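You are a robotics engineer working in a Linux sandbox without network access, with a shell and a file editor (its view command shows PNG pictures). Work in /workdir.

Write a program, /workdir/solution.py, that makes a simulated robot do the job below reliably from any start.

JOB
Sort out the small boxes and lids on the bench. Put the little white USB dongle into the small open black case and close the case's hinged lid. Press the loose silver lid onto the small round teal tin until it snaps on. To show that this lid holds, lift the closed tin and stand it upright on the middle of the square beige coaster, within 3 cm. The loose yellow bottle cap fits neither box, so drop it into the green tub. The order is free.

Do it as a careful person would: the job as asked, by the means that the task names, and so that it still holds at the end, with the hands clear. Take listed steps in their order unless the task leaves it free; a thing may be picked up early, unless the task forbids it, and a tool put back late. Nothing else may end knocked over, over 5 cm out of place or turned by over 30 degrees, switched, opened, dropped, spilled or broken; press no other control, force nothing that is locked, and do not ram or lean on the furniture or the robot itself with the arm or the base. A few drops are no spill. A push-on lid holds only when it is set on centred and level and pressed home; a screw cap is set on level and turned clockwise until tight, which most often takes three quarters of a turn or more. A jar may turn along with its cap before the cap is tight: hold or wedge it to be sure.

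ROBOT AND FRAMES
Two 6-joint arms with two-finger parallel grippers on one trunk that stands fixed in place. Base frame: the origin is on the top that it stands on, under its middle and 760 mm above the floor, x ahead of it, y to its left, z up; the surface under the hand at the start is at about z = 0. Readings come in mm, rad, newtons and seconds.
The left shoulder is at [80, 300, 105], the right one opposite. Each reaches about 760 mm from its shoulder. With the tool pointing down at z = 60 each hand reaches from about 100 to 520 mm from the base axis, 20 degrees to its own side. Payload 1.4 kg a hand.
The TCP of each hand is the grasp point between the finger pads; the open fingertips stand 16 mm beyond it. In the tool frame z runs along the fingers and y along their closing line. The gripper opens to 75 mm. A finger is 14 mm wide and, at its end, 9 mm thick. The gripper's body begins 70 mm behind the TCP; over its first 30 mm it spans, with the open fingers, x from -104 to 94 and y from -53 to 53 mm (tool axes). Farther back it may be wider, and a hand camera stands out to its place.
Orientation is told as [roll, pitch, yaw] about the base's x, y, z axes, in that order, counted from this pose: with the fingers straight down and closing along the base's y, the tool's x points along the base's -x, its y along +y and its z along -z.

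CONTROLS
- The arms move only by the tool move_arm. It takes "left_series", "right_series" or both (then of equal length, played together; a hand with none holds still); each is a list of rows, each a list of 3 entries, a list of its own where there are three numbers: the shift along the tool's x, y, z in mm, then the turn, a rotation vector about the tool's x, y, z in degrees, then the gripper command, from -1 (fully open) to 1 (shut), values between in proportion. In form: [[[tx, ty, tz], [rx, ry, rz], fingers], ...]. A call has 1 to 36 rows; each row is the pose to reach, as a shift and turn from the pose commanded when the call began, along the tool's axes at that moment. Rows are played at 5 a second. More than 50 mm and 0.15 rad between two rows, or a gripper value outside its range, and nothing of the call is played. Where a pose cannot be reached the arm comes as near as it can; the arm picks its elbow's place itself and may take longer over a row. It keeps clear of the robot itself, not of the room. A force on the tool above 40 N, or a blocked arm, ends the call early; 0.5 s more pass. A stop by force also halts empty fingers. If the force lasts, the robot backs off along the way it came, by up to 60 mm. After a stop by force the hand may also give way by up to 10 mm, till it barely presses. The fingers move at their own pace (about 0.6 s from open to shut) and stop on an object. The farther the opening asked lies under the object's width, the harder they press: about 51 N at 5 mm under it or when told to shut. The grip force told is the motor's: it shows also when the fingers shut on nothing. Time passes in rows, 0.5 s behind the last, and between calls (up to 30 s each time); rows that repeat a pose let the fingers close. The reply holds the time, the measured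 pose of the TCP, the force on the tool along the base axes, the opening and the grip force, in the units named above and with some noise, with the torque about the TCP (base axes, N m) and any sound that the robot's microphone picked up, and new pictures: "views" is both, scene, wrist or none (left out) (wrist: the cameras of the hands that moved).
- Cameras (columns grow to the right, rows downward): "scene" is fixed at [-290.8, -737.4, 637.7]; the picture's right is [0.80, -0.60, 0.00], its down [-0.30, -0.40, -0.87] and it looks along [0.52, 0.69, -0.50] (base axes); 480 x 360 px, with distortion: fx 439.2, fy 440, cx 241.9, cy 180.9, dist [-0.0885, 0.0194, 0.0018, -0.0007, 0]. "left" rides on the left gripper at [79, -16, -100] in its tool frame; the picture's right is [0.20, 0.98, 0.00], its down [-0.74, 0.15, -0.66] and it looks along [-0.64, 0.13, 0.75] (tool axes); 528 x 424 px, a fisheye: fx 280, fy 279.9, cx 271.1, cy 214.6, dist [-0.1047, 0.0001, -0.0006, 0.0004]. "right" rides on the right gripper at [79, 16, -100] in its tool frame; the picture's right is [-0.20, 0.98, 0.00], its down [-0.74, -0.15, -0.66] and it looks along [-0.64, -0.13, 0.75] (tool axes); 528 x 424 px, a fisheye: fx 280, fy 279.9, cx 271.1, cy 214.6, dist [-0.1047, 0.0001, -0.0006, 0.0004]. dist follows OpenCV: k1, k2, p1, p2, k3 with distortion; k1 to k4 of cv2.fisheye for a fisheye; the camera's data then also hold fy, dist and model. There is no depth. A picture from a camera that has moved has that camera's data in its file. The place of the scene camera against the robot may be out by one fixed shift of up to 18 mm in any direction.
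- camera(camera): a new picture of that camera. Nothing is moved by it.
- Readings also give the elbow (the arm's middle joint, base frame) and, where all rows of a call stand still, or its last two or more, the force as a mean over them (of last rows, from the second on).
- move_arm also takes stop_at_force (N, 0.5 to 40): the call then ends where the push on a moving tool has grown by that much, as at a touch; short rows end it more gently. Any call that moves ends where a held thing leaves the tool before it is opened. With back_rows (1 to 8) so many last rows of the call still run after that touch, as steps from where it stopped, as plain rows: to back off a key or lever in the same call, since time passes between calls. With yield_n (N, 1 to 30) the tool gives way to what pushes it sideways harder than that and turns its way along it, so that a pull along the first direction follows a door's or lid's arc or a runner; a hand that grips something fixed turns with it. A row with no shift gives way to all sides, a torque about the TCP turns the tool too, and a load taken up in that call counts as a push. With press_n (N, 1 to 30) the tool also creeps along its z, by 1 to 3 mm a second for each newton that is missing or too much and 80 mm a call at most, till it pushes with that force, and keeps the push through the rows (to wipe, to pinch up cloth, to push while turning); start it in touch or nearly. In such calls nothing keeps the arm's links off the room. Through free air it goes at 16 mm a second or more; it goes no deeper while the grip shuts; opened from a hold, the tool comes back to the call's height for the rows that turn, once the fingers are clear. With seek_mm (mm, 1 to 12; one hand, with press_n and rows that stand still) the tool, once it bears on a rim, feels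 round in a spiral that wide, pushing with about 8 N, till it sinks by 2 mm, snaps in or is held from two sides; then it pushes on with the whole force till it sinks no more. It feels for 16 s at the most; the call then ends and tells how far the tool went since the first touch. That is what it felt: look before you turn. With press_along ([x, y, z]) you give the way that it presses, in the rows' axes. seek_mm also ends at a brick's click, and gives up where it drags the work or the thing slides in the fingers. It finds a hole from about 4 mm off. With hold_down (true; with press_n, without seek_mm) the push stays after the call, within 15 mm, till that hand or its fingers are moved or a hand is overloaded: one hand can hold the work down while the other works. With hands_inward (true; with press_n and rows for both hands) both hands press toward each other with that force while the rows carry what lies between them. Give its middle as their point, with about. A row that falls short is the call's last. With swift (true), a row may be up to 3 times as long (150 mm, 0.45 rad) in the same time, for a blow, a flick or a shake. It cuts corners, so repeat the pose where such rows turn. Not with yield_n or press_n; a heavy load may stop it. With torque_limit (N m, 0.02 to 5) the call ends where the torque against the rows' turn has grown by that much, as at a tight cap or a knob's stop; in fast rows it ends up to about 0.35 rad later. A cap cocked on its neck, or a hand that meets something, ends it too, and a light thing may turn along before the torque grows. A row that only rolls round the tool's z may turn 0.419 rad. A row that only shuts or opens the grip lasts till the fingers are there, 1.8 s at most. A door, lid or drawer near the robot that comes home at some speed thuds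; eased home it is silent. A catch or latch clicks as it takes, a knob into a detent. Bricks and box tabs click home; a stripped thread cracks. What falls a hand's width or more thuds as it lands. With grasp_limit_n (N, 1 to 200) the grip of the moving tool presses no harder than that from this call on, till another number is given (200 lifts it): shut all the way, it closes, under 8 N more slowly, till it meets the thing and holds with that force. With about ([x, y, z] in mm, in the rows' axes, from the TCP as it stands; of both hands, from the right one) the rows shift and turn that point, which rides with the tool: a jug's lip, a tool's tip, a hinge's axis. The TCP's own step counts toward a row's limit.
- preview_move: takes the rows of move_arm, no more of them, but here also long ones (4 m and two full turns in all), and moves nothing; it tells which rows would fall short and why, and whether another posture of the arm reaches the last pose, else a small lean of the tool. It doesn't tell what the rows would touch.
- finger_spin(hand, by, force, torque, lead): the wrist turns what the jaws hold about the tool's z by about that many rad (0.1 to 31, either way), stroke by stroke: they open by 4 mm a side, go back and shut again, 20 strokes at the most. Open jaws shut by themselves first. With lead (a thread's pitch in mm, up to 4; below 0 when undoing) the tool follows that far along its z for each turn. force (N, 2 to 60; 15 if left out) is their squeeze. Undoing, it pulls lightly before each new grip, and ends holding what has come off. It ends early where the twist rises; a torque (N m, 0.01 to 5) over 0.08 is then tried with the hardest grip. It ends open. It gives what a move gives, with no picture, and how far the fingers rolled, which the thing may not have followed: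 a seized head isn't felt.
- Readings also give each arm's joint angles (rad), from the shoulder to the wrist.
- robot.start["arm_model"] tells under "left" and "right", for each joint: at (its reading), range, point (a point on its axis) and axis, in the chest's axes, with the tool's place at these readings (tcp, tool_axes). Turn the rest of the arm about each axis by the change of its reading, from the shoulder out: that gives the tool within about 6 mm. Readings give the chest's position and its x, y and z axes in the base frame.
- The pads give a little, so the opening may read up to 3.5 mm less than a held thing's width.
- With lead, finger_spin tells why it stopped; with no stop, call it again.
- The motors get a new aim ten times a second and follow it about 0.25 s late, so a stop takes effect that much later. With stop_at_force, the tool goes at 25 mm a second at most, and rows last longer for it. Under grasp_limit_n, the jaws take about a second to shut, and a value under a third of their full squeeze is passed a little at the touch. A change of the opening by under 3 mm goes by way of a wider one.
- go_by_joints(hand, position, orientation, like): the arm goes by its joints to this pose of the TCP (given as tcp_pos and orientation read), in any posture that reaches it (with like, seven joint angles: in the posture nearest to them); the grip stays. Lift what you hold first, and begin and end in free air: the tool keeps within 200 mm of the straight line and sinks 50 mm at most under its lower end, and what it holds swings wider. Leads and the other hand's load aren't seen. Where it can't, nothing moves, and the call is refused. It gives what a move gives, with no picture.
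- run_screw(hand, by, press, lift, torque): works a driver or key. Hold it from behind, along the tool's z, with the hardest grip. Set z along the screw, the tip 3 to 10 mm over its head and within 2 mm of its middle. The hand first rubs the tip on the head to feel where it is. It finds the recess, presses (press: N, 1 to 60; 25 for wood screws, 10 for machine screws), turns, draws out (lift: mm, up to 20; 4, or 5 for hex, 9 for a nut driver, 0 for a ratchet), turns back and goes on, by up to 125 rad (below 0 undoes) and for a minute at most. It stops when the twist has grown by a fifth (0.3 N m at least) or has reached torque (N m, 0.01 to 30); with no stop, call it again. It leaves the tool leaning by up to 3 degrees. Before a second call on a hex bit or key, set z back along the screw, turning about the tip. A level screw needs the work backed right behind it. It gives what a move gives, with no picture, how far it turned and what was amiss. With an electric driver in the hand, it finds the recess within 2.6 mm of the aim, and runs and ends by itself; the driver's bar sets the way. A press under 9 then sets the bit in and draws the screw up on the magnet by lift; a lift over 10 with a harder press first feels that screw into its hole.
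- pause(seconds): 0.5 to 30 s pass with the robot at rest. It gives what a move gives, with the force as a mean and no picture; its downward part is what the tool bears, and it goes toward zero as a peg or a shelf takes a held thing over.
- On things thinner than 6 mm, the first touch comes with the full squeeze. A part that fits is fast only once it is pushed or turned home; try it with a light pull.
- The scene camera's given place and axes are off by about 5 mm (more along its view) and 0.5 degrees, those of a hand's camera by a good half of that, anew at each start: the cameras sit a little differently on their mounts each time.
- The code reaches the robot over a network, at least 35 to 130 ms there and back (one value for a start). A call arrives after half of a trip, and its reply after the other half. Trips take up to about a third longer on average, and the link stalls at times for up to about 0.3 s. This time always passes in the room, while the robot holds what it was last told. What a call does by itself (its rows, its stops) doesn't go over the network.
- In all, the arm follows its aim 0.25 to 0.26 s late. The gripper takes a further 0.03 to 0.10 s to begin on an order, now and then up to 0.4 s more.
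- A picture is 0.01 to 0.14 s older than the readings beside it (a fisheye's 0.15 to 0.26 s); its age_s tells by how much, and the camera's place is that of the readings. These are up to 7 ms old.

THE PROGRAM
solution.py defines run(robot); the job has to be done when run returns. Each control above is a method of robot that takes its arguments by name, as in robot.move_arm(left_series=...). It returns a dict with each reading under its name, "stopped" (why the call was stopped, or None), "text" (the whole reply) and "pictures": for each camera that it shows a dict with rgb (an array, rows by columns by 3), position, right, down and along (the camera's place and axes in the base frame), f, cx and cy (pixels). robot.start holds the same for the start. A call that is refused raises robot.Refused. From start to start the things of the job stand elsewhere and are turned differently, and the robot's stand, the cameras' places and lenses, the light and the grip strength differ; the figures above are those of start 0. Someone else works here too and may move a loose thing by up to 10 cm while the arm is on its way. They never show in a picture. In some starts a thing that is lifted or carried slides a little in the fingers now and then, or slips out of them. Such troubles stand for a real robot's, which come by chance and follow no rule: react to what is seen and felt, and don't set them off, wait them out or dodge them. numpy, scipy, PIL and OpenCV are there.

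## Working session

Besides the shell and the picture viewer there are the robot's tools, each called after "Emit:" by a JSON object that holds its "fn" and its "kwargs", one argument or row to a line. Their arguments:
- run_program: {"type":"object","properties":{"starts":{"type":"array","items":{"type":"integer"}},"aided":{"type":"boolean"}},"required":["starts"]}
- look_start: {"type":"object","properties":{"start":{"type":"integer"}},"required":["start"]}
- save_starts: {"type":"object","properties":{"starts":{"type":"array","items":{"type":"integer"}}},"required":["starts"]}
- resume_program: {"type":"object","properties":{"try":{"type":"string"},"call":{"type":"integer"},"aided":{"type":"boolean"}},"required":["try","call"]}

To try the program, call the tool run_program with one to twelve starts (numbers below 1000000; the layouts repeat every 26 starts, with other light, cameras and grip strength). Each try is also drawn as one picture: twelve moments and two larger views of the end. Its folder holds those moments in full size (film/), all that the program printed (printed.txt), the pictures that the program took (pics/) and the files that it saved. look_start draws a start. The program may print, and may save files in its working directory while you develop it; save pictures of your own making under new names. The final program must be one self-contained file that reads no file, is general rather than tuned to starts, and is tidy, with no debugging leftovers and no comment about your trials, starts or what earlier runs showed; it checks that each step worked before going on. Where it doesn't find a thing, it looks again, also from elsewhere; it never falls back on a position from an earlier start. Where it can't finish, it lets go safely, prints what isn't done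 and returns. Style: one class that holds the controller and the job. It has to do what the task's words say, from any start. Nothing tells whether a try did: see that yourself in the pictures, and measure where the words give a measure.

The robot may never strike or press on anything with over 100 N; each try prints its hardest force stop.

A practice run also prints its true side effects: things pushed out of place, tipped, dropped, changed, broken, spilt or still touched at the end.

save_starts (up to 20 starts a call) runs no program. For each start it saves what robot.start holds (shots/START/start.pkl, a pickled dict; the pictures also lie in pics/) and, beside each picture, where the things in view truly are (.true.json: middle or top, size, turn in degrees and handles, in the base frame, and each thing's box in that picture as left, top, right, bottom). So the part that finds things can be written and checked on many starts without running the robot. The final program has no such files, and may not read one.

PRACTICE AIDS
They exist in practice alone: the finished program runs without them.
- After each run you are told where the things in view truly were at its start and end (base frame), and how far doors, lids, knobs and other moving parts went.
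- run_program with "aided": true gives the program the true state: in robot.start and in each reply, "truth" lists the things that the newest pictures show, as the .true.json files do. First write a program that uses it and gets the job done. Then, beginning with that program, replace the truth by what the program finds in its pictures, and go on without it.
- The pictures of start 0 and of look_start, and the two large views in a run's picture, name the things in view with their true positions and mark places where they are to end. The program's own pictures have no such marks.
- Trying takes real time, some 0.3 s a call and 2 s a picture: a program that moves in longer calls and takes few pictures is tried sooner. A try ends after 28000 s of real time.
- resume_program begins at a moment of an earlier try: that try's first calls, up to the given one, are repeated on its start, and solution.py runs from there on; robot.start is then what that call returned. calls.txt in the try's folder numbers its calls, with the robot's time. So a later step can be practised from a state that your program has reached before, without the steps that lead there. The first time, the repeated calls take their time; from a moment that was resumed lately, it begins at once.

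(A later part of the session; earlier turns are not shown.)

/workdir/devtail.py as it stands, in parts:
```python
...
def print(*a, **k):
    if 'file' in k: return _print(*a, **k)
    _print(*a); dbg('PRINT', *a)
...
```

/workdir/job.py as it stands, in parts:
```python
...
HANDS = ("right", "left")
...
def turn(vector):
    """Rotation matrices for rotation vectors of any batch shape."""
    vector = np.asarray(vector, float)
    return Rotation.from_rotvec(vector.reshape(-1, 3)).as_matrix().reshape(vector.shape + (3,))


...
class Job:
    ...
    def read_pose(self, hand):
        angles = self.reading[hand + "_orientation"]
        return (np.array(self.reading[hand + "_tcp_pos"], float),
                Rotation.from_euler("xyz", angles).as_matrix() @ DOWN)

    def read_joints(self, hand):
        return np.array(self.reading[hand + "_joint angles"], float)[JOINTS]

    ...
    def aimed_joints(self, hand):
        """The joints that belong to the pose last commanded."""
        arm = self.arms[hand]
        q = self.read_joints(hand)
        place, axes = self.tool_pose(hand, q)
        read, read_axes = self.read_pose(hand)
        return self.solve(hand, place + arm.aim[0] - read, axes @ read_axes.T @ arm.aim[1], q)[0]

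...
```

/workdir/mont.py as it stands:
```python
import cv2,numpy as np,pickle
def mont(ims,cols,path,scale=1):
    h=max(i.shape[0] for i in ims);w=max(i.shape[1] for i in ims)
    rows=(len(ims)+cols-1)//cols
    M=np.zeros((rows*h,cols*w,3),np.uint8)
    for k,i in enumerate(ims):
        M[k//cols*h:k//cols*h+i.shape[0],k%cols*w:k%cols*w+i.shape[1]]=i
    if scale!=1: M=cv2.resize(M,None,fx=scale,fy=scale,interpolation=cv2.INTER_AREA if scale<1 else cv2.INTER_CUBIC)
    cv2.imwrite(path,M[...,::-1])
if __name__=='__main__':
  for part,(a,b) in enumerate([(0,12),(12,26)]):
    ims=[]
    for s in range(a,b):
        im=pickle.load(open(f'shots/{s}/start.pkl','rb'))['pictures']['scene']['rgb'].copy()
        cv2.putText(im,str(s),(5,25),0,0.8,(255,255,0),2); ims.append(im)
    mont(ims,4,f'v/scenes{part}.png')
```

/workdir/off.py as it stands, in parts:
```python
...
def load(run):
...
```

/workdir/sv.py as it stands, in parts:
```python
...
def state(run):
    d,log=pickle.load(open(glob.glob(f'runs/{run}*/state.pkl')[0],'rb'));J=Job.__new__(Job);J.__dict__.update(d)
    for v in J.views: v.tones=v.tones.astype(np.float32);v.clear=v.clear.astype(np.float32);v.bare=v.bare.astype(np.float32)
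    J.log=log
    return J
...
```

```bash
cd /workdir && cat src/f_move.py src/g_job.py devtail.py
```

```text
    # ------------------------------------------------------------------ moving

    def play(self, hand, places, axes, rest=2, **options):
        """Send poses, as the robot reads them, in as many calls as they need; tell what stopped them."""
        arm = self.arms[hand]
        grip = float(np.clip(1 - 2 * arm.opening / OPEN, -1, 1))
        poses = list(zip(places, axes)) + [(places[-1], axes[-1])] * rest
        for first in range(0, len(poses), 36):
            start, start_axes = arm.aim
            batch = poses[first:first + 36]
            rows = [[((place - start) @ start_axes).tolist(),
                     np.degrees(turn_between(start_axes, frame) @ start_axes).tolist(), grip] for place, frame in batch]
            self.reading = self.robot.move_arm(**{hand + "_series": rows}, **options)
            stopped = self.reading["stopped"] or next((key for key in self.reading if "out of reach" in key), None)
            arm.aim = self.read_pose(hand) if stopped else batch[-1]
            if arm.held and self.read_gap(hand) < arm.held.width - 5:
                name, arm.held = arm.held.name, None
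                raise RuntimeError(f"the {name} slipped out of the fingers")
            if stopped:
                return stopped
        return None

    def stay(self, hand, rows=2, **options):
        place, axes = self.arms[hand].aim
        return self.play(hand, [place], [axes], rows - 1, **options)

    def photograph(self, hand):
        self.stay(hand, views="wrist")
        return self.reading["pictures"][hand]

    def set_fingers(self, hand, opening):
        arm = self.arms[hand]
        if opening != arm.opening:
            arm.opening = opening
            self.stay(hand, 5)

    def aimed_joints(self, hand):
        """The joints that belong to the pose last commanded."""
        arm = self.arms[hand]
        q = self.read_joints(hand)
        place, axes = self.tool_pose(hand, q)
        read, read_axes = self.read_pose(hand)
        return self.solve(hand, place + arm.aim[0] - read, axes @ read_axes.T @ arm.aim[1], q)[0]

    def run_through(self, hand, corners, step, **options):
        """Move through postures, straight in the joints, easing in and out."""
        corners = np.array([self.aimed_joints(hand), *corners])
        fine = np.concatenate([np.linspace(a, b, 12)[:-1] for a, b in zip(corners, corners[1:])] + [corners[-1:]])
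        places, axes, _, _ = self.chain(hand, fine)
        effort = np.maximum(norm(np.diff(places, axis=0)) / step, norm(turn_between(axes[:-1], axes[1:])) / 0.12)
        run = np.r_[0, np.cumsum(effort + 1e-9)]
        paces = np.ones(int(np.ceil(run[-1])) + 1)
        paces[[0, -1]] = 0.5
        spots = np.cumsum(paces) / paces.sum() * run[-1]
        places, axes, _, _ = self.chain(hand, np.stack([np.interp(spots, run, joint) for joint in fine.T], 1))
        return self.play(hand, places, axes, **options)

    def raised(self, hand, q):
        """The posture lifted to each cruising height, leaning outward where the wrist needs it."""
        place, axes = self.tool_pose(hand, q)
        leans = turn(-np.arange(0, 0.9, 0.1)[:, None] * self.chain(hand, q)[3][1])
        lifts = np.maximum(CRUISE - place[2], 0)
        options, margin = self.solve(hand, place + lifts[:, None, None] * UP, leans @ axes, q)
        return options[np.arange(len(lifts)), (margin > 0.02).argmax(1)]

    def travel(self, hand, goal):
        """Go to a posture over everything in the way; what the hand holds stays as low as it may."""
        arm = self.arms[hand]
        points = self.hand_points(hand, self.read_gap(hand))
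        if arm.held:
            points = np.r_[points, arm.held.points]
        routes = np.linspace(self.raised(hand, self.read_joints(hand)), self.raised(hand, goal), 16)
        places, axes = self.tool_pose(hand, routes)
        swept = places[..., None, :] + points @ np.swapaxes(axes, -1, -2)
        room = self.clearance(swept).min(0)
        if not arm.held and norm(places[0, 0, :2] - places[-1, 0, :2]) > 60:
            room = np.minimum(room, swept[..., 2].min((0, 2)) - TALLEST)
        best = np.argmax(np.minimum(room, 18) - CRUISE / 50)
        self.require_free(self.run_through(hand, [routes[0, best], routes[-1, best], goal], 25 if arm.held else 40))

    def slide(self, plan, path, step=12, **options):
        """Take the plan's anchor point along straight lines; tell what stopped it."""
        q = self.read_joints(plan.hand)
        corners = [self.anchor_place(plan), *path]
        fine = np.concatenate([np.linspace(a, b, 4)[1:] for a, b in zip(corners, corners[1:])])
        q, margin = self.solve(plan.hand, fine - plan.axes @ plan.anchor, plan.axes, q)
        if margin.min() < 0:
            raise RuntimeError(f"the {plan.hand} hand does not reach that far")
        return self.run_through(plan.hand, q, step, **options)

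    def anchor_place(self, plan):
        place, axes = self.tool_pose(plan.hand, self.read_joints(plan.hand))
        return place + axes @ plan.anchor

    def settle(self, plan, target, within=0.6):
        """Go to the target and work off what the joints' friction leaves of the way."""
        hand = plan.hand
        goal, _ = self.solve(hand, target - plan.axes @ plan.anchor, plan.axes, self.read_joints(hand))
        self.require_free(self.slide(plan, [target]))
        for _ in range(6):
            if norm(self.anchor_place(plan) - target) < within:
                break
            place, axes, _, _ = self.chain(hand, self.aimed_joints(hand) + 0.8 * (goal - self.read_joints(hand)))
            self.require_free(self.play(hand, [place], [axes], 1))

    @staticmethod
    def require_free(stopped):
        if stopped:
            raise RuntimeError(f"a move was cut short: {stopped}")

    def park(self, hand):
        goal = self.posture(hand, *PARK)
        if np.abs(goal - self.read_joints(hand)).max() > 0.15:
            self.travel(hand, goal)

    # ------------------------------------------------------------------ handling things

    def approach(self, name, planner, opening=None):
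        """Hover as planned and look; plan anew for as long as things turn out to lie elsewhere."""
        for _ in range(5):
            plan = planner()
            if plan.merit < -5:
                raise RuntimeError(f"no hand gets at the {name}")
            self.park(self.other(plan.hand))
            self.travel(plan.hand, plan.q)
            if opening is not None:
                self.set_fingers(plan.hand, opening)
            before = dict(self.things)
            view = self.look(plan.hand)
            for other in before:
                if other != name and other in SCENERY and self.in_sight(other, view) > 0.8:
                    self.follow(other, view)
            if not self.follow(name, view):
                raise RuntimeError(f"the {name} is not where it was")
            if all(norm(thing.place - self.things[key].place) < 10 for key, thing in before.items()):
                return plan
        raise RuntimeError(f"the {name} does not stay put")

    def grasp_plan(self, name, height, opening, hands=HANDS, yaws=YAWS, tilts=TILTS):
        spot = self.things[name].place + height * UP
        return self.choose(hands, [spot + 50 * UP, spot + 25 * UP, spot], opening, yaws=yaws, tilts=tilts, ignore=[name])

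    def grasp(self, plan, name, height, width):
        """Close the fingers on a thing below the hovering hand and lift it."""
        hand, thing = plan.hand, self.things[name]
        arm = self.arms[hand]
        spot = thing.place + (height + 7 * abs(np.sin(plan.tilt))) * UP
        self.settle(plan, spot + 22 * UP, 1.5)
        self.settle(plan, spot, 0.8)
        place, axes = self.tool_pose(hand, self.read_joints(hand))
        self.set_fingers(hand, 0.0)
        if not width - 5 < self.read_gap(hand) < width + 3:
            self.set_fingers(hand, min(OPEN, width + 20))
            raise RuntimeError(f"the fingers missed the {name}")
        foot = (thing.place - place) @ axes * (1, 0, 1)
        length, breadth, corner, tall = SHAPES[name].size
        rim = outline(length, breadth, corner, count=12)[:, :2] @ turn(UP * thing.yaw)[:2, :2].T
        points = np.concatenate([np.c_[rim, np.full(len(rim), z)] for z in (0, tall / 2, tall)])
        arm.held = Record(name=name, width=width, foot=foot, points=foot + points @ axes, up=UP @ axes)
        self.require_free(self.slide(plan, [spot + 30 * UP]))

    def put_into(self, hand, name, floor, hover, opening):
        """Lower what the hand holds into the middle of an open box and let go."""
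        arm = self.arms[hand]

        def planner():
            middle = self.things[name].place
            return self.choose([hand], [middle + z * UP for z in (hover, (hover + floor) / 2, floor)], opening,
                               anchor=arm.held.foot, ignore=[arm.held.name])

        plan = self.approach(name, planner)
        middle = self.things[name].place
        self.settle(plan, middle + hover * UP, 1.5)
        self.require_free(self.slide(plan, [middle + floor * UP]))
        arm.held = None
        self.set_fingers(hand, opening)
        self.require_free(self.slide(plan, [middle + hover * UP]))
        return self.look(hand)

    # ------------------------------------------------------------------ the job

    def get_ready(self):
        for hand in HANDS:
            for bearing in (0, 20, -20):
                self.travel(hand, self.posture(hand, FACING_WALL[0], bearing, *FACING_WALL[2:]))
                if self.fit_camera_mount(hand, self.photograph(hand)):
                    break
        views = self.survey()
        self.calibrate()
        for name in SHAPES:
            self.things[name] = self.search(name, views)

    def drop_cap(self):
        plan = self.approach("cap", lambda: self.grasp_plan("cap", 8, 52, ["right"]), 52)
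        self.grasp(plan, "cap", 8, 32)
        del self.things["cap"]
        self.put_into(plan.hand, "tub", 15, 90, 46)

    def stow_dongle(self):
        plan = self.approach("dongle", lambda: self.grasp_plan(
            "dongle", 6.5, 36, ["left"], self.things["dongle"].yaw + np.array([0, np.pi])), 36)
        self.grasp(plan, "dongle", 6.5, 14)
        del self.things["dongle"]
        self.put_into(plan.hand, "case", 8, 60, 22)

    def close_case(self):
        def path():
            case = self.things["case"]
            angles = np.radians(np.arange(100, 15, -10))
            arc = HINGE + np.c_[0 * angles, -42 * np.cos(angles) + 16 * np.sin(angles), 42 * np.sin(angles) + 16 * np.cos(angles)]
            return case.place + np.r_[[(0, 70, 110), (0, 70, 72)], arc, [(0, -12, 56)]] @ turn(UP * case.yaw).T

        plan = self.approach("case", lambda: self.choose(["left"], path(), 0, ignore=["case"]), 0)
        way = path()
        self.require_free(self.slide(plan, way[:2]))
        self.require_free(self.slide(plan, way[2:], 5))
        self.stay(plan.hand, views="both")
        print("press", self.slide(plan, [way[-1] - 16 * UP], 3, stop_at_force=6), self.anchor_place(plan))
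        self.require_free(self.slide(plan, [way[-1] + 50 * UP]))
        self.look(plan.hand)

    def cap_tin(self):
        plan = self.approach("lid", lambda: self.grasp_plan("lid", 8, 68, ["right"], tilts=[0]), 68)
        self.grasp(plan, "lid", 8, 48)
        del self.things["lid"]
        hand = plan.hand
        arm = self.arms[hand]

        def planner():
            return self.choose([hand], [self.things["tin"].place + z * UP for z in (108, 66)], 60,
                               anchor=arm.held.foot, tilts=[plan.tilt], ignore=["tin"])

        plan = self.approach("tin", planner)
        middle = self.things["tin"].place
        self.settle(plan, middle + 83 * UP, 0.4)
        self.look(hand)
        for _ in range(1):
            print("lower", self.slide(plan, [middle + 72 * UP], 2, stop_at_force=6), self.anchor_place(plan) - middle)
        self.look(hand)
        for force in (10, 20, 30):
            self.stay(hand, 10, press_n=force)
            print("press", force, self.anchor_place(plan) - middle, self.reading["text"][-300:])
        self.look(hand)
        arm.held = None
        self.set_fingers(hand, 68)
        self.slide(plan, [middle + 110 * UP])
        self.look(hand)
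        plan = self.grasp_plan("tin", 68, 68, ["right"], tilts=[0])
        self.travel(hand, plan.q)
        self.grasp(plan, "tin", 68, 48)
        del self.things["tin"]
        self.look(hand)
        plan = self.approach("coaster", lambda: self.choose([hand], [self.things["coaster"].place + z * UP for z in (35, 10)], 68,
                                                            anchor=arm.held.foot, tilts=[plan.tilt]))
        middle = self.things["coaster"].place
        self.settle(plan, middle + 17 * UP, 1.5)
        print("set", self.slide(plan, [middle + 8 * UP], 2, stop_at_force=6), self.anchor_place(plan) - middle)
        arm.held = None
        self.set_fingers(hand, 70)
        self.slide(plan, [middle + 60 * UP])
        self.look(hand)

    def run(self):
        self.get_ready()
        for step in (self.drop_cap, self.stow_dongle, self.close_case, self.cap_tin):
            try:
                step()
            except RuntimeError as trouble:
                print(step.__name__, trouble)
        for hand in HANDS:
            self.park(hand)


def run(robot):
    Job(robot).run()


# ---- development harness
import pickle, time, traceback, copy
np.set_printoptions(precision=1, suppress=True, linewidth=200)
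_out = open('debug.txt', 'w')
def dbg(*a):
    print(*a, file=_out); _out.flush()
_print = print
def print(*a, **k):
    if 'file' in k: return _print(*a, **k)
    _print(*a); dbg('PRINT', *a)
class Spy:
    def __init__(s, r): s.r = r; s.start = r.start; s.Refused = r.Refused; s.n = 0; s.job = None; s.log = []
    def __getattr__(s, name):
        def call(**k):
            res = getattr(s.r, name)(**k); s.n += 1
            if name == 'move_arm':
                h = 'left' if 'left_series' in k else 'right'; rows = k[h + '_series']
                q = np.array(res[h + '_joint angles'])[JOINTS]; p, R = s.job.tool_pose(h, q)
                extra = {a: b for a, b in res.items() if not a.startswith(('left_', 'right_', 'chest')) and a not in ('t', 'text', 'pictures', 'truth', 'stopped') and 'joints allow' not in a}
                who = '<'.join(f.name for f in traceback.extract_stack()[-3:-7:-1] if f.name not in ('wrap', 'run_through', 'stay'))
                dbg('%3d t%.0f %s %s n%d' % (s.n, res['t'], h[0], who, len(rows)), {a: b for a, b in k.items() if 'series' not in a} or '', 'tcp', p, 'z', np.degrees(R[:2, 2]), 'F', np.array(res[h + '_wrist_force']), 'gap', res[h + '_finger_gap'], (res['stopped'] or '')[:75], extra or '')
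            s.log.append((name, k, {a: b for a, b in res.items() if a != 'pictures'}))
            return res
        return call
def _trace(name, show):
    f = getattr(Job, name)
    def wrap(self, *a, **k):
        t = time.time(); r = f(self, *a, **k); dbg('      *', name, show(self, a, k, r), '%.1fs' % (time.time() - t)); return r
    setattr(Job, name, wrap)
_trace('search', lambda s, a, k, r: '%s %dv %s -> %s yaw %.0f score %.2f e %.2f c %.2f' % (a[0], len(a[1]), a[3:], r.place[:2], np.degrees(r.yaw), r.score, r.edges, r.colour))
_trace('choose', lambda s, a, k, r: '%s yaw %.0f tilt %.0f merit %.2f room %.1f' % (r.hand, np.degrees(np.arctan2(-r.axes[0, 1], r.axes[1, 1])), np.degrees(r.tilt), r.merit, r.room))
_trace('look', lambda s, a, k, r: 'view %d matches %d play %s' % (len(s.views) - 1, sum(len(m) for p, m in s.matches.items() if len(s.views) - 1 in p), np.degrees(r.play).round(2).tolist()))
_trace('calibrate', lambda s, a, k, r: '%s %s' % (r, [np.degrees(s.arms[h].flaws[:6]) for h in HANDS]))
_trace('fit_camera_mount', lambda s, a, k, r: '%s %s' % (r, s.arms[a[0]].eye))
_add = Job.add_view
def add_view(self, hand, picture):
    v = _add(self, hand, picture); v.call = self.robot.n; v.held = copy.deepcopy(self.arms[hand].held); v.gap = self.read_gap(hand); v.things = dict(self.things); return v
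Job.add_view = add_view
RESUME = None
EXPERIMENT = Job.run
def run(robot):
    spy = Spy(robot)
    if RESUME:
        d, _ = pickle.load(open('/workdir/runs/%s/state.pkl' % RESUME[0], 'rb')); job = spy.job = Job.__new__(Job); job.__dict__.update(d)
        job.robot = spy; job.reading = robot.start; spy.n = RESUME[1]
        later = [v for v in job.views if v.call > RESUME[1]]
        job.views = [v for v in job.views if v.call <= RESUME[1]]; job.matches = {k: m for k, m in job.matches.items() if max(k) < len(job.views)}
        if later: job.things = later[0].things
        for v in job.views:
            v.tones = v.tones.astype(np.float32); v.clear = v.clear.astype(np.float32); v.bare = v.bare.astype(np.float32)
        job.adjust((1, .8, .8))
        for v in job.views: job.map_grain(v)
        for h in HANDS:
            a = job.arms[h]; a.aim = job.read_pose(h); a.held = None; a.opening = round(job.read_gap(h))
    else:
        job = spy.job = Job(spy)
    try:
        EXPERIMENT(job)
    except Exception:
        print(traceback.format_exc()[-1500:])
    finally:
        for v in job.views:
            v.grain = None; v.tones = v.tones.astype(np.float16); v.clear = v.clear.astype(np.uint8); v.bare = v.bare.astype(np.uint8)
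        pickle.dump(({k: v for k, v in job.__dict__.items() if k != 'robot'}, spy.log), open('state.pkl', 'wb'))
```

View /workdir/start0/pics/000_scene.png

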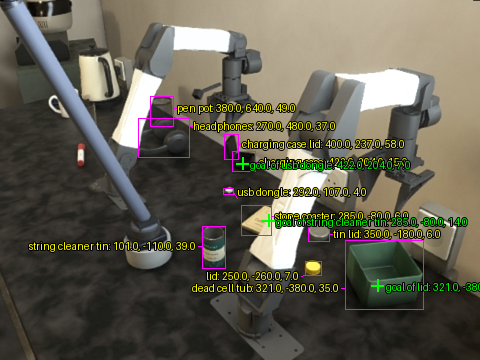

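```bash
cd /workdir && cat sv.py off.py x1.py && ls runs && cat runs/010_start4/debug.txt | cut -c1-260 | tail -70
```

```text
"""python sv.py RUN i j k ... : show views of a run"""
from off import *
def state(run):
    d,log=pickle.load(open(glob.glob(f'runs/{run}*/state.pkl')[0],'rb'));J=Job.__new__(Job);J.__dict__.update(d)
    for v in J.views: v.tones=v.tones.astype(np.float32);v.clear=v.clear.astype(np.float32);v.bare=v.bare.astype(np.float32)
    J.log=log
    return J
def img(v,gam=.7): return (255*(v.lens['rgb']/255.)**gam).astype(np.uint8)
if __name__=='__main__':
    J=state(sys.argv[1]);ims=[]
    crop=sys.argv[2]=='c'
    for i in sys.argv[2+crop:]:
        im=img(J.views[int(i)]).copy()
        if crop: im=cv2.resize(im[20:300,130:410],None,fx=1.7,fy=1.7,interpolation=cv2.INTER_CUBIC)
        cv2.putText(im,i+' #%d'%J.views[int(i)].call,(5,20),0,.6,(255,255,0));ims.append(im)
    mont(ims,4 if len(ims)>6 else 3,'v/a.png',1 if crop or len(ims)<=6 else .85)
import pickle,json,sys,time,glob,numpy as np,cv2,importlib
np.set_printoptions(precision=2,suppress=True,linewidth=200)
open('job.py','w').write(''.join(open(f).read() for f in sorted(glob.glob('src/*.py'))))
import job
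from job import *
from mont import mont
NAMES={'usb dongle':'dongle','charging case':'case','string cleaner tin':'tin','stone coaster':'coaster','lid':'cap','dead cell tub':'tub','tin lid':'lid'}
def truth(s):
    T={}
    for c in ['scene','left','right']:
        for t in json.load(open(f'shots/{s}/pics/000_{c}.true.json'))['things']:
            if t['name'] in NAMES: T[NAMES[t['name']]]=np.r_[t['centre'][:2],np.radians(t['yaw'])]
    if s%26==19 and 'dongle' not in T: pass
    return T
class Fake: pass
def load(run):
    L=pickle.load(open(f'runs/{run}/log.pkl','rb'))
    f=Fake();f.start=L[0][1];J=Job(f);J.ok=[]
    for t,r in L[1:]:
        if t in('wall','view'):
            h=list(r['pictures'])[0];J.reading=r
            if t=='wall':
                e=J.arms[h].eye.copy();J.ok.append((J.fit_camera_mount(h,r['pictures'][h]),J.arms[h].eye-e))
            else: J.add_view(h,r['pictures'][h])
    return J
RESUME=('010_start4',35)
def EXPERIMENT(J):
    h='right';J.set_fingers(h,0.)
    J.things['tub']=J.search('tub',J.views,J.things['tub'].place,8)
    def plan():
        t=J.things['tub'];return J.choose([h],[t.place+z*UP for z in(100,20)],0,anchor=np.zeros(3),yaws=t.yaw+np.arange(4)*np.pi/2,tilts=[0])
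    p=J.approach('tub',plan)
    for depth in(8,-15,-34,-50):
        for d in((0,1,0),(0,-1,0),(-1,0,0),(1,0,0)):
            p=plan();t=J.things['tub'];w=p.axes@np.array(d,float)
            pts=np.r_[J.finger_points(0,1),J.finger_points(0,-1)];model=(pts[pts[:,2]>=depth-5]@d).max()
            push=52-model+5
            J.slide(p,[t.place+105*UP]);J.slide(p,[t.place+(70-depth)*UP*0+(70+depth)*UP],stop_at_force=8)
            J.slide(p,[t.place+(70+depth)*UP+push*w],6);at=J.anchor_place(p)
            J.slide(p,[t.place+(70+depth)*UP,t.place+110*UP]);J.follow('tub',J.look(h));n=J.things['tub']
            mv=(n.place-t.place)@w
            print('depth',depth,d,'model',model,'moved %.1f'%mv,'turn %.0f'%np.degrees(n.yaw-t.yaw),'envelope %.1f'%(52-(at-n.place)@w))
    for spot in((200,-290,0),(400,-130,0)):
        spot=np.array(spot,float)
        p=J.choose([h],[spot+z*UP for z in(60,0)],0,anchor=np.array([0,0,TIP]),tilts=[0]);J.travel(h,p.q);J.look(h)
        J.settle(p,spot+6*UP,1)
        for z in(4,2,1,0,-1,-2,-3,-4,-6,-8,-11,-14):
            q,_=J.solve(h,spot+(z+TIP)*UP,p.axes,J.read_joints(h));a,b,P,A=J.chain(h,q);J.play(h,[a],[b],2)
            F=np.array(J.reading[h+'_mean force']);dbg('touch',z,J.anchor_place(p)-spot,F,'dq',np.degrees(q-J.read_joints(h)).round(2).tolist(),'tau',(np.cross(A,a-P)@F/1000).round(2).tolist())
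            if F[2]>25: break
        J.slide(p,[spot+60*UP])
002_start1
004_start0
005_start0
005_start20
005_start7
005_start9
006_start4
007_start27
007_start28
007_start29
007_start31
007_start32
007_start34
007_start37
007_start39
007_start42
007_start43
007_start47
007_start51
009_start16
010_start4
011_start4
 85 t218 r settle<cap_tin<run<run n2  tcp [ 203.1 -171.1   99.6] z [0.3 0. ] F [ 0.3 -1.2 -0.9] gap 47.2  {"right joints allow a turn about the tool's z of": [2.094, -2.269]}
 86 t219 r settle<cap_tin<run<run n2  tcp [ 202.1 -171.4   99.9] z [0.3 0. ] F [ 1.2  0.1 -1. ] gap 47.2  {"right joints allow a turn about the tool's z of": [2.094, -2.269]}
 87 t220 r settle<cap_tin<run<run n2  tcp [ 202.1 -171.4   99.9] z [0.3 0. ] F [ 0.7  0.6 -0.5] gap 47.2  {"right joints allow a turn about the tool's z of": [2.094, -2.269]}
 88 t221 r settle<cap_tin<run<run n2  tcp [ 201.5 -171.4  100.2] z [0.  0.2] F [ 0.6 -0.3 -0.2] gap 47.2  {"right joints allow a turn about the tool's z of": [2.094, -2.269]}
 89 t222 r settle<cap_tin<run<run n2  tcp [ 201.4 -171.5  100.8] z [-0.1  0. ] F [-0.6 -0.6 -0.7] gap 47.2  {"right joints allow a turn about the tool's z of": [2.094, -2.269]}
 90 t223 r settle<cap_tin<run<run n2  tcp [ 201.5 -171.6  100.8] z [-0.1  0. ] F [0.5 0.4 0.3] gap 47.2  {"right joints allow a turn about the tool's z of": [2.094, -2.269]}
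 91 t224 r photograph<look n2 {'views': 'wrist'} tcp [ 201.  -171.9  100.7] z [-0.1  0. ] F [2.  1.3 0.2] gap 47.2  {"right joints allow a turn about the tool's z of": [2.094, -2.269]}
      * look view 22 matches 281 play [0.13, 0.03, -0.05, -0.03, 0.07, 0.0] 4.6s
 92 t228 r slide<cap_tin<run n10 {'stop_at_force': 6} tcp [ 201.2 -171.8   94.7] z [ 0.2 -0.1] F [0.5 0.9 1.7] gap 47.2 stopped in row 6 (right hand): the force on the tool changed by as much as was asked; the commanded pose now lies on the row's line, as far 
PRINT lower stopped in row 6 (right hand): the force on the tool changed by as much as was asked; the commanded pose now lies on the row's line, as far along as the tool got [-0.5 -0.  77.4]
 93 t229 r photograph<look n2 {'views': 'wrist'} tcp [ 201.5 -172.1   95.2] z [ 0.2 -0.1] F [-2.  -1.8 -0.3] gap 47.2  {"right joints allow a turn about the tool's z of": [2.094, -2.269]}
      * look view 23 matches 383 play [0.06, 0.06, -0.01, 0.02, 0.02, -0.01] 4.5s
 94 t233 r cap_tin<run<run n10 {'press_n': 10} tcp [ 201.2 -172.2   93.6] z [ 0.1 -0.3] F [ 0.5  0.  11.5] gap 47.2  {"right joints allow a turn about the tool's z of": [2.094, -2.269]}
PRINT press 10 [-0.6 -0.5 76.3] _grasp_force: 55.4
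right_joint angles: [0.658, -0.131, 0.0, 2.068, 1.199, 1.564, 0.126]
right_elbow: [47.5, -309.9, 366.6]
right joints allow a turn about the tool's z of: [2.094, -2.269]
chest position: [-0.1, 0.1, 105.0]
chest axes: [[1.0, 0.0, 0.0001], [0.0, 1.0, -0.0001], [-0.0001, 0.0001, 1.0]]
 95 t236 r cap_tin<run<run n10 {'press_n': 20} tcp [ 199.5 -174.1   90.9] z [-0.2 -0.5] F [ 1.2  2.  16.1] gap 47.3  {"right joints allow a turn about the tool's z of": [2.094, -2.269]}
PRINT press 20 [-2.4 -2.5 73.6] _grasp_force: 55.7
right_joint angles: [0.656, -0.133, 0.0, 2.082, 1.194, 1.564, 0.126]
right_elbow: [47.5, -309.9, 366.6]
right joints allow a turn about the tool's z of: [2.094, -2.269]
chest position: [-0.1, 0.1, 105.0]
chest axes: [[1.0, 0.0, 0.0001], [0.0, 1.0, -0.0001], [-0.0001, 0.0001, 1.0]]
 96 t239 r cap_tin<run<run n10 {'press_n': 30} tcp [ 196.1 -176.5   85.5] z [-0.9 -1. ] F [ 1.8  1.9 28.1] gap 47.4  {"right joints allow a turn about the tool's z of": [2.094, -2.269]}
PRINT press 30 [-6.  -5.  68.2] _grasp_force: 55.6
right_joint angles: [0.656, -0.131, 0.0, 2.105, 1.185, 1.562, 0.127]
right_elbow: [51.0, -308.6, 367.3]
right joints allow a turn about the tool's z of: [2.094, -2.269]
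chest position: [-0.1, 0.1, 105.0]
chest axes: [[1.0, 0.0, 0.0002], [0.0, 1.0, -0.0002], [-0.0002, 0.0002, 1.0]]
 97 t240 r photograph<look n2 {'views': 'wrist'} tcp [ 195.1 -176.9   85.2] z [-1.2 -1.1] F [ 1.4  1.6 28.1] gap 47.4  {"right joints allow a turn about the tool's z of": [2.094, -2.269]}
      * look view 24 matches 419 play [0.05, -0.56, -0.52, 0.18, 0.06, -0.04] 5.0s
 98 t245 r set_fingers<cap_tin<run n5  tcp [ 196.6 -175.9   91.2] z [-0.5 -0.5] F [-0.1  0.5  0.6] gap 68.3  {"right joints allow a turn about the tool's z of": [2.094, -2.269]}
 99 t247 r slide<cap_tin<run n7  tcp [ 207.4 -167.3  118.8] z [1.4 1. ] F [-0.2 -1.  -1.4] gap 68.3  {"right joints allow a turn about the tool's z of": [2.094, -2.269]}
100 t248 r photograph<look n2 {'views': 'wrist'} tcp [ 207.4 -167.3  118.8] z [1.4 1. ] F [ 0.   0.3 -0.5] gap 68.3  {"right joints allow a turn about the tool's z of": [2.094, -2.269]}
      * look view 25 matches 532 play [0.06, 0.05, 0.07, -0.04, 0.02, -0.0] 5.4s
      * choose right yaw 30 tilt 0 merit 3.00 room 54.9 0.0s
101 t252 r travel<cap_tin<run n4  tcp [ 207.5 -166.7  119.4] z [1.4 1. ] F [ 0.6  0.  -2.3] gap 68.3  {"right joints allow a turn about the tool's z of": [2.094, -2.269]}
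102 t254 r slide<settle<grasp n6  tcp [ 207.6 -167.3   92. ] z [1.2 0.9] F [1.5 1.1 1.2] gap 68.3  {"right joints allow a turn about the tool's z of": [2.094, -2.269]}
103 t255 r settle<grasp<cap_tin<run n2  tcp [ 202.5 -170.4   97. ] z [0.3 0.1] F [-0.5  0.1 -0.6] gap 68.3  {"right joints allow a turn about the tool's z of": [2.094, -2.269]}
104 t256 r settle<grasp<cap_tin<run n2  tcp [ 201.8 -171.6   99.5] z [0.4 0.2] F [-0.5  0.  -2. ] gap 68.3  {"right joints allow a turn about the tool's z of": [2.094, -2.269]}
105 t258 r slide<settle<grasp n6  tcp [ 208.8 -166.8   69.8] z [1.1 0.7] F [-0.8 -0.2 -0.7] gap 68.3  {"right joints allow a turn about the tool's z of": [2.094, -2.269]}
106 t259 r settle<grasp<cap_tin<run n2  tcp [ 203.  -170.2   74.7] z [0.7 0.4] F [ 0.7  0.2 -1. ] gap 68.3  {"right joints allow a turn about the tool's z of": [2.094, -2.269]}
107 t260 r settle<grasp<cap_tin<run n2  tcp [ 201.3 -171.9   77.4] z [ 0.1 -0.1] F [-2.2 -0.8 -0.9] gap 68.3  {"right joints allow a turn about the tool's z of": [2.094, -2.269]}
108 t262 r set_fingers<grasp<cap_tin n5  tcp [ 201.4 -172.4   77.8] z [0.2 0. ] F [0.3 0.3 1.4] gap 46.0  {"right joints allow a turn about the tool's z of": [2.094, -2.269]}
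109 t263 r slide<grasp<cap_tin n6  tcp [ 208.2 -166.9   99.1] z [1.4 1. ] F [ 0.7  0.2 -1.4] gap 46.0  {"right joints allow a turn about the tool's z of": [2.094, -2.269]}
110 t264 r photograph<look n2 {'views': 'wrist'} tcp [ 208.2 -166.9   99.1] z [1.4 1. ] F [-0.6 -0.5 -2.2] gap 46.0  {"right joints allow a turn about the tool's z of": [2.094, -2.269]}
      * look view 26 matches 527 play [0.07, 0.07, 0.04, -0.02, 0.02, -0.01] 4.8s
      * choose right yaw -15 tilt 0 merit 2.89 room 60.4 0.0s
111 t270 r travel<approach<cap_tin n12  tcp [280.8  12.2 107.2] z [1.3 0.8] F [1.9 1.9 0.4] gap 46.0  {"right joints allow a turn about the tool's z of": [0.873, -3.316]}
112 t271 r photograph<look n2 {'views': 'wrist'} tcp [280.8  12.2 107.2] z [1.3 0.8] F [ 1.8  2.5 -0.3] gap 46.0  {"right joints allow a turn about the tool's z of": [0.873, -3.316]}
      * look view 27 matches 90 play [-0.07, -0.03, 0.01, 0.09, 0.05, 0.01] 3.3s
      * search coaster 1v (8,) -> [272.9   9.8] yaw 27 score 0.72 e 0.72 c 0.75 0.1s
113 t274 r slide<settle<cap_tin n5  tcp [281.   13.   89.2] z [1.2 0.6] F [2.4 2.5 1.6] gap 46.0  {"right joints allow a turn about the tool's z of": [0.873, -3.316]}
114 t275 r settle<cap_tin<run<run n2  tcp [274.8  11.3  93.2] z [0.6 0.2] F [-3.3 -2.3 -2.1] gap 46.0  {"right joints allow a turn about the tool's z of": [0.873, -3.316]}
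115 t276 r settle<cap_tin<run<run n2  tcp [274.5  10.4  94.6] z [0.1 0.3] F [-1.  -0.8 -1.4] gap 46.0  {"right joints allow a turn about the tool's z of": [0.873, -3.316]}
116 t277 r settle<cap_tin<run<run n2  tcp [274.6  10.5  94.6] z [0.1 0.3] F [-0.2 -0.8 -0.9] gap 46.0  {"right joints allow a turn about the tool's z of": [0.873, -3.316]}
117 t278 r settle<cap_tin<run<run n2  tcp [274.2  10.1  96.9] z [-0.   0.2] F [-3.  -3.2 -2. ] gap 46.0  {"right joints allow a turn about the tool's z of": [0.873, -3.316]}
118 t279 r settle<cap_tin<run<run n2  tcp [273.8   9.6  95.7] z [-0.1  0. ] F [ 0.5 -0.1  0.9] gap 46.0  {"right joints allow a turn about the tool's z of": [0.873, -3.316]}
119 t280 r settle<cap_tin<run<run n2  tcp [273.6   9.4  93.8] z [-0.3 -0.2] F [-0.3 -1.6 -0.6] gap 46.0  {"right joints allow a turn about the tool's z of": [0.873, -3.316]}
120 t282 r slide<cap_tin<run n11 {'stop_at_force': 6} tcp [280.4  14.8  83.2] z [1.2 0.7] F [-0.1  0.6 -0.1] gap 46.0  {"right joints allow a turn about the tool's z of": [0.873, -3.316]}
PRINT set None [7.4 6.4 5.8]
121 t284 r set_fingers<cap_tin<run n5  tcp [279.9  14.7  81.2] z [1.1 0.9] F [2.7 3.1 0.4] gap 70.0  {"right joints allow a turn about the tool's z of": [0.873, -3.316]}
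122 t286 r slide<cap_tin<run n8  tcp [280.3  14.5 131.3] z [1.1 0.8] F [-0.3  0.3  0. ] gap 70.0  {"right joints allow a turn about the tool's z of": [0.873, -3.316]}
123 t287 r photograph<look n2 {'views': 'wrist'} tcp [280.5  14.8 131.8] z [1.2 0.9] F [ 0.1  0.2 -0.7] gap 70.0  {"right joints allow a turn about the tool's z of": [0.873, -3.316]}
      * look view 28 matches 160 play [-0.01, 0.04, 0.03, 0.07, 0.0, 0.06] 3.4s
124 t292 r travel<park<run n14  tcp [ 269.8 -370.1  149.5] z [1.3 0.6] F [ 1.8  0.1 -0.2] gap 70.0  {"right joints allow a turn about the tool's z of": [2.269, -2.094]}
```

```bash
cd /workdir && python sv.py 010 c 19 20 21 22 23 24 25 26 && cat shots/4/pics/000_scene.true.json | python -c "
import json,sys
for t in json.load(sys.stdin)['things']: print(t)"
```

```text
{'name': 'usb dongle', 'centre': [186.0, 25.0, 4.0], 'size': [29.0, 14.0, 8.0], 'yaw': -149.0, 'tilt': 0, 'foot_top_z': [0.0, 8.0], 'box': [167, 202, 175, 211]}
{'name': 'charging case', 'centre': [317.0, 216.0, 15.0], 'size': [66.0, 58.0, 30.0], 'yaw': 179.0, 'tilt': 0, 'foot_top_z': [0.0, 30.0], 'box': [144, 147, 172, 167]}
{'name': 'charging case lid', 'centre': [317.0, 177.0, 58.0], 'handles': [[317.0, 172.0, 87.0]], 'moves': 'turns', 'axis': [1.0, -0.01, 0.0], 'pivot': [317.0, 187.0, 30.0], 'now': 100.0, 'shut_open': [0.0, 100.0], 'box': [156, 137, 176, 161]}
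{'name': 'string cleaner tin', 'centre': [212.0, -178.0, 39.0], 'size': [46.0, 46.0, 78.0], 'yaw': 117.0, 'tilt': 0, 'foot_top_z': [0.0, 78.0], 'box': [227, 205, 243, 237]}
{'name': 'stone coaster', 'centre': [287.0, 1.0, 6.0], 'size': [102.0, 102.0, 11.0], 'yaw': -154.0, 'tilt': 0, 'foot_top_z': [0.0, 11.0], 'box': [181, 177, 227, 206]}
{'name': 'lid', 'centre': [250.0, -310.0, 7.0], 'size': [32.0, 32.0, 13.0], 'yaw': 0.0, 'tilt': 0, 'foot_top_z': [0.0, 13.0], 'box': [285, 244, 299, 257]}
{'name': 'dead cell tub', 'centre': [276.0, -491.0, 35.0], 'size': [110.0, 110.0, 70.0], 'yaw': -122.0, 'tilt': 0, 'foot_top_z': [0.0, 70.0], 'box': [334, 237, 410, 308]}
{'name': 'tin lid', 'centre': [350.0, -230.0, 6.0], 'size': [48.0, 48.0, 12.0], 'yaw': 0.0, 'tilt': 0, 'foot_top_z': [0.0, 13.0], 'box': [278, 206, 297, 223]}
{'name': 'headphones', 'centre': [270.0, 430.0, 37.0], 'size': [165.0, 183.0, 73.0], 'yaw': 80.0, 'tilt': 0, 'foot_top_z': [0.0, 73.0], 'handles': [[186.0, 445.0, 17.0]], 'box': [85, 111, 138, 157]}
{'name': 'pen pot', 'centre': [380.0, 590.0, 49.0], 'size': [80.0, 80.0, 98.0], 'yaw': 0.0, 'tilt': 0, 'foot_top_z': [0.0, 98.0], 'box': [90, 87, 112, 122]}
{'name': 'marker pen', 'centre': [50.0, 530.0, 9.0], 'size': [135.0, 20.0, 18.0], 'yaw': 70.0, 'tilt': 0, 'foot_top_z': [0.0, 18.0], 'box': [18, 149, 31, 174]}
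```

View /workdir/v/a.png

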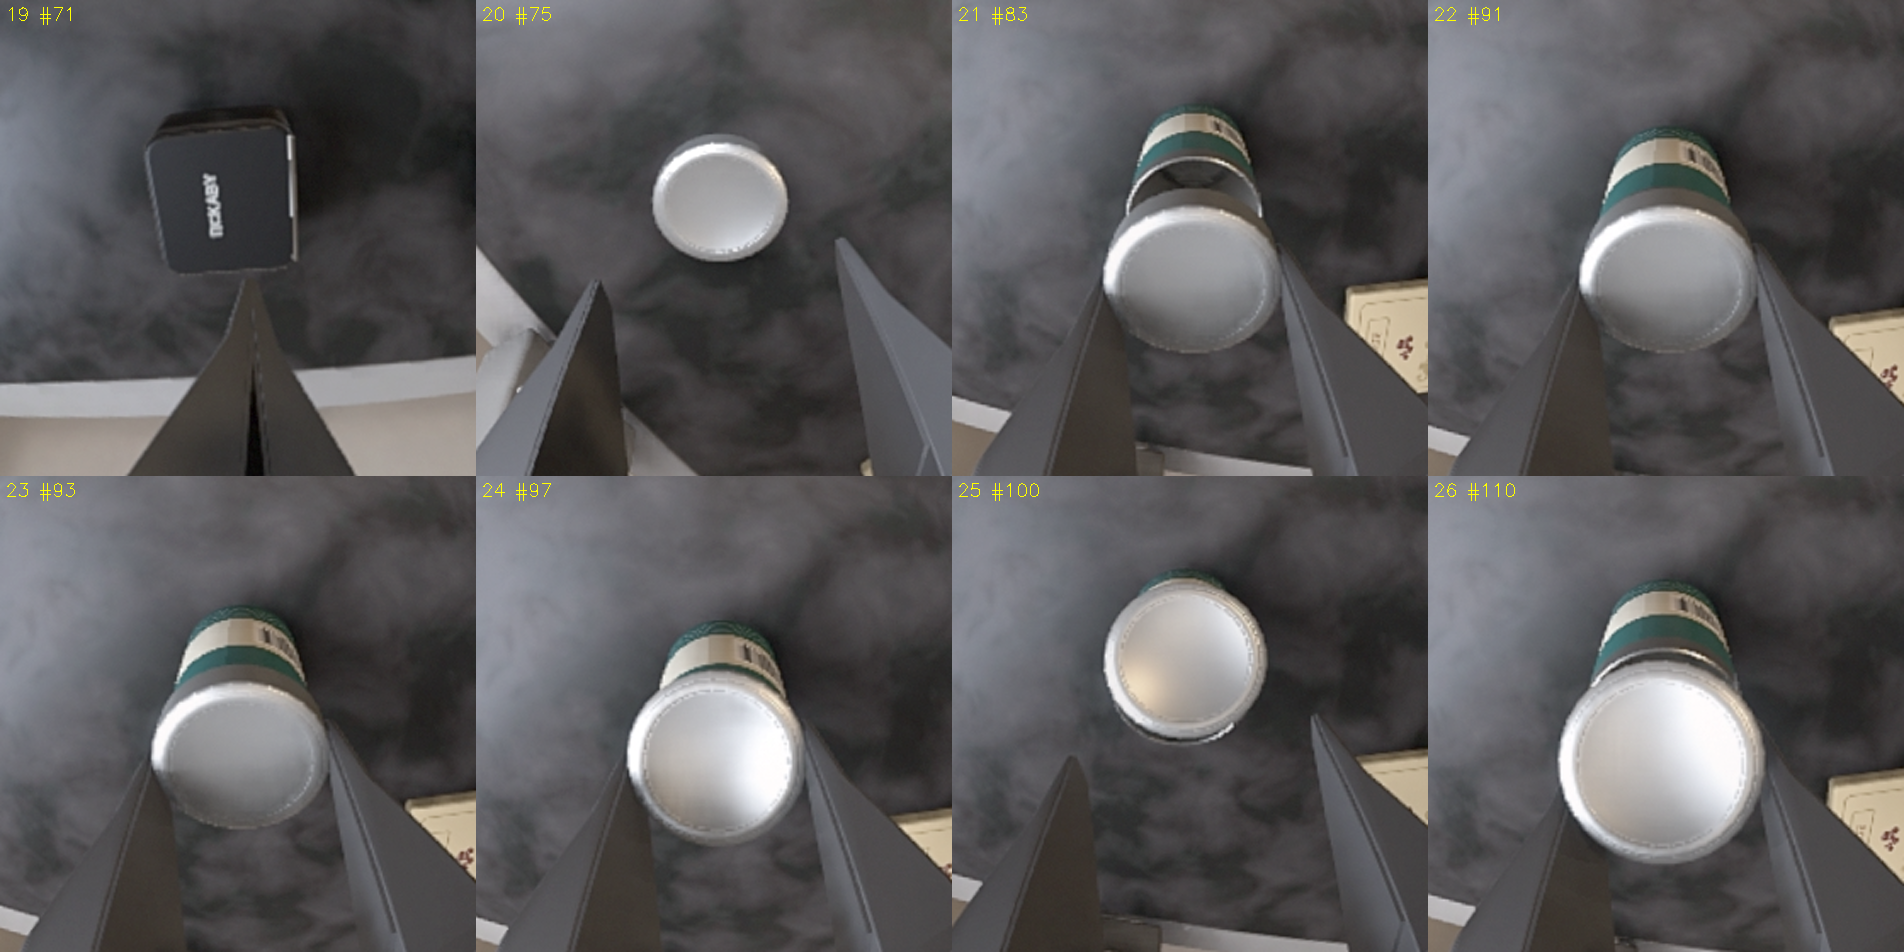

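```bash
cd /workdir && cat > t7.py <<'E'
from sv import *
J=state(sys.argv[1])
st=pickle.load(open('shots/%s/start.pkl'%sys.argv[2],'rb'))
J.reading=st
aim={h:J.read_pose(h) for h in HANDS};prev={h:J.read_joints(h) for h in HANDS};pq=dict(prev)
for n,(name,k,res) in enumerate(J.log):
    h='left' if 'left_series' in k else 'right';r=k[h+'_series'][-1]
    p,R=aim[h];aim[h]=(p+R@r[0],R@turn(np.radians(r[1])))
    J.reading=res;q=J.read_joints(h)
    if res['stopped'] or 'press_n' in k:
        print(n+1,h,res['stopped']);aim[h]=J.read_pose(h)
    J.arms[h].aim=aim[h];qa=J.aimed_joints(h)
    if n>30 and h=='right' and n<93: print(n+1,h[0],len(k[h+'_series']),'dcmd',np.degrees(qa-pq[h]).round(1),'err',np.degrees(q-qa).round(2),'mm',(J.read_pose(h)[0]-aim[h][0]).round(1))
    pq[h]=qa
E
python t7.py 010 4
```

```text
36 r 8 dcmd [ 17.1  -5.3  25.9 -20.8  -0.5  -3.2] err [ 0.33 -0.11  0.11 -0.18  0.07  0.41] mm [ 0.3  1.2 -0.2]
37 r 5 dcmd [ 0.1 -0.   0.1  0.   0.1  0.1] err [ 0.25 -0.08  0.22 -0.21 -0.05  0.33] mm [-0.2  1.2 -0.7]
38 r 2 dcmd [ 0.   0.  -0.1  0.  -0.   0. ] err [ 0.2  -0.09  0.28 -0.25 -0.05  0.28] mm [-0.3  1.  -0.9]
39 r 6 dcmd [ 0.3  1.2  5.4 -6.9  0.1  0.4] err [ 0.11 -0.19 -0.    0.26 -0.11 -0.03] mm [-0.9  0.7  0.8]
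40 r 5 dcmd [ 0.1  2.1  3.5 -5.4 -0.  -0. ] err [ 0.01 -0.12  0.1   0.1  -0.11 -0.02] mm [-0.8  0.3  0.1]
41 r 2 dcmd [ 0.   0.1 -0.1 -0.1  0.1  0. ] err [ 0.01 -0.23  0.19  0.16 -0.21 -0.05] mm [-1.5  0.6  0.2]
42 r 2 dcmd [-0.   0.  -0.1 -0.   0.1  0. ] err [-0.15 -0.13  0.09  0.2  -0.3  -0.06] mm [-1.2  0.4  0.2]
43 r 5 dcmd [ 0.  -0.   0.  -0.1 -0.   0. ] err [ 0.09 -0.05 -0.06  0.14 -0.01  0.01] mm [-0.2  0.4  0.4]
44 r 6 dcmd [-0.1 -2.8 -4.7  7.7 -0.2 -0.1] err [ 0.18  0.09  0.21 -0.35  0.18  0.15] mm [ 0.2  0.2 -1.2]
45 r 13 dcmd [-37.8  18.9 -34.1  15.    0.4  -7.8] err [-0.02 -0.04  0.12 -0.15 -0.02  0.32] mm [ 0.2  0.1 -0.4]
46 r 2 dcmd [ 0.  0. -0.  0. -0.  0.] err [-0.03 -0.06  0.14 -0.16 -0.02  0.31] mm [ 0.1  0.1 -0.4]
47 r 4 dcmd [-0.  -0.1  0.1 -0.1  0.  -0. ] err [-0.01  0.03  0.08 -0.11 -0.06  0.34] mm [ 0.3  0.3 -0.5]
48 r 10 dcmd [ -0.1   3.   13.6 -16.6  -0.   -0. ] err [-0.1  -0.52  0.15  0.37 -0.06  0.25] mm [-1.5  1.   2.2]
49 r 5 dcmd [ 0.   0.1 -0.1  0.  -0.  -0.1] err [-0.1  -0.65  0.18  0.35 -0.02  0.36] mm [-1.5  0.9  2.7]
50 r 10 dcmd [  0.2  -3.  -13.6  16.6  -0.1   0.1] err [-0.07 -0.01  0.3  -0.41  0.04  0.11] mm [ 0.1 -0.5 -1.3]
51 r 2 dcmd [ 0.  -0.   0.1 -0.  -0.   0. ] err [-0.07  0.02  0.24 -0.38  0.04  0.1 ] mm [ 0.2 -0.6 -1.2]
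52 r 7 dcmd [ 18.6 -13.4   3.1  10.3  -0.1   8.8] err [ 0.14 -0.03  0.22 -0.56 -0.07 -0.11] mm [ 1.6  0.1 -1.1]
63 left stopped in row 9 (left hand): the held thing left the tool; the commanded pose is now the measured one
69 left stopped in row 7 (left hand): the force on the tool changed by as much as was asked; the commanded pose now lies on the row's line, as far along as the tool got
73 r 19 dcmd [ 42.3  12.9   6.9 -19.8  -0.4 -52.7] err [-0.01  0.29 -0.26 -0.21  0.25 -0.  ] mm [ 2.2  0.  -0.4]
74 r 5 dcmd [-0.  -0.1  0.1 -0.1 -0.  -0. ] err [ 0.02  0.35 -0.23 -0.13  0.27  0.03] mm [ 1.7 -0.1 -0.7]
75 r 2 dcmd [ 0.   0.  -0.1  0.1 -0.   0. ] err [ 0.01  0.33 -0.15 -0.2   0.27  0.02] mm [ 1.6 -0.2 -1. ]
76 r 6 dcmd [ 0.1  1.7  4.6 -6.1  0.1  0. ] err [ 0.03  0.1  -0.05 -0.15  0.16 -0.02] mm [ 0.9  0.1 -0.3]
77 r 5 dcmd [-0.   1.7  3.2 -5.  -0.  -0. ] err [ 0.05  0.28 -0.56  0.17  0.16 -0.01] mm [2.1 0.6 0.8]
78 r 2 dcmd [-0.1 -0.2  0.4 -0.  -0.2 -0.1] err [ 0.17  0.35 -0.15 -0.28  0.34  0.06] mm [ 1.5  0.5 -1.1]
79 r 2 dcmd [-0.1 -0.1 -0.3  0.3 -0.1 -0. ] err [ 0.25  0.29  0.06 -0.55  0.46  0.09] mm [ 1.5  0.6 -1.6]
80 r 5 dcmd [-0.1 -0.   0.1  0.1  0.  -0.1] err [ 0.19  0.36 -0.2  -0.43  0.28  0.15] mm [ 2.2  1.1 -1.1]
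81 r 6 dcmd [ 0.1 -1.9 -4.7  6.4  0.3  0. ] err [ 0.05  0.37  0.15 -0.68 -0.01  0.11] mm [ 1.4  1.  -2.7]
82 r 12 dcmd [ 16.3 -20.8   4.   16.8  -0.3  61.2] err [ 0.4   0.06  0.41 -0.8   0.2  -0.26] mm [ 0.9  1.4 -2.3]
83 r 2 dcmd [-0.  0. -0.  0. -0. -0.] err [ 0.4   0.06  0.43 -0.82  0.2  -0.26] mm [ 0.9  1.4 -2.4]
84 r 6 dcmd [ 0.6 -0.1  5.8 -5.7 -0.   0.6] err [-0.07  0.02  0.34 -0.41  0.2  -0.7 ] mm [ 0.9 -1.  -1.6]
85 r 2 dcmd [ 0.   0.  -0.2  0.3 -0.1  0.6] err [-0.03  0.12  0.29 -0.61  0.34 -0.41] mm [ 1.8 -0.3 -1.9]
86 r 2 dcmd [ 0.  -0.1 -0.   0.3 -0.1 -0.1] err [ 0.05  0.04  0.44 -0.82  0.49 -0.31] mm [ 2.  -0.3 -2.4]
87 r 2 dcmd [-0.1  0.  -0.1  0.2 -0.1 -0.1] err [ 0.11  0.    0.57 -1.04  0.64 -0.2 ] mm [ 2.3 -0.2 -3. ]
88 r 2 dcmd [-0.1  0.1 -0.1  0.3 -0.2 -0.1] err [ 0.06 -0.13  0.66 -1.17  0.51 -0.1 ] mm [ 2.3  0.1 -3. ]
89 r 2 dcmd [ 0.   0.   0.   0.   0.1 -0.1] err [ 0.05  0.03  0.39 -0.9   0.44  0.03] mm [ 2.2  0.4 -2.3]
90 r 2 dcmd [-0.  -0.   0.1 -0.1  0.1 -0.2] err [ 0.03  0.03  0.26 -0.76  0.39  0.2 ] mm [ 2.1  0.6 -1.7]
91 r 2 dcmd [-0.  -0.1  0.   0.   0.   0. ] err [ 0.11 -0.02  0.33 -0.77  0.39 -0.01] mm [ 1.8  0.5 -1.8]
92 right stopped in row 6 (right hand): the force on the tool changed by as much as was asked; the commanded pose now lies on the row's line, as far along as the tool got
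92 r 10 dcmd [ 0.3 -0.   1.6 -2.3  0.7 -0. ] err [0. 0. 0. 0. 0. 0.] mm [0. 0. 0.]
93 r 2 dcmd [ 0.  -0.  -0.1  0.1  0.1  0.1] err [-0.16  0.05 -0.04 -0.02 -0.06 -0.1 ] mm [ 0.5 -0.2  0. ]
94 right None
95 right None
96 right None
```

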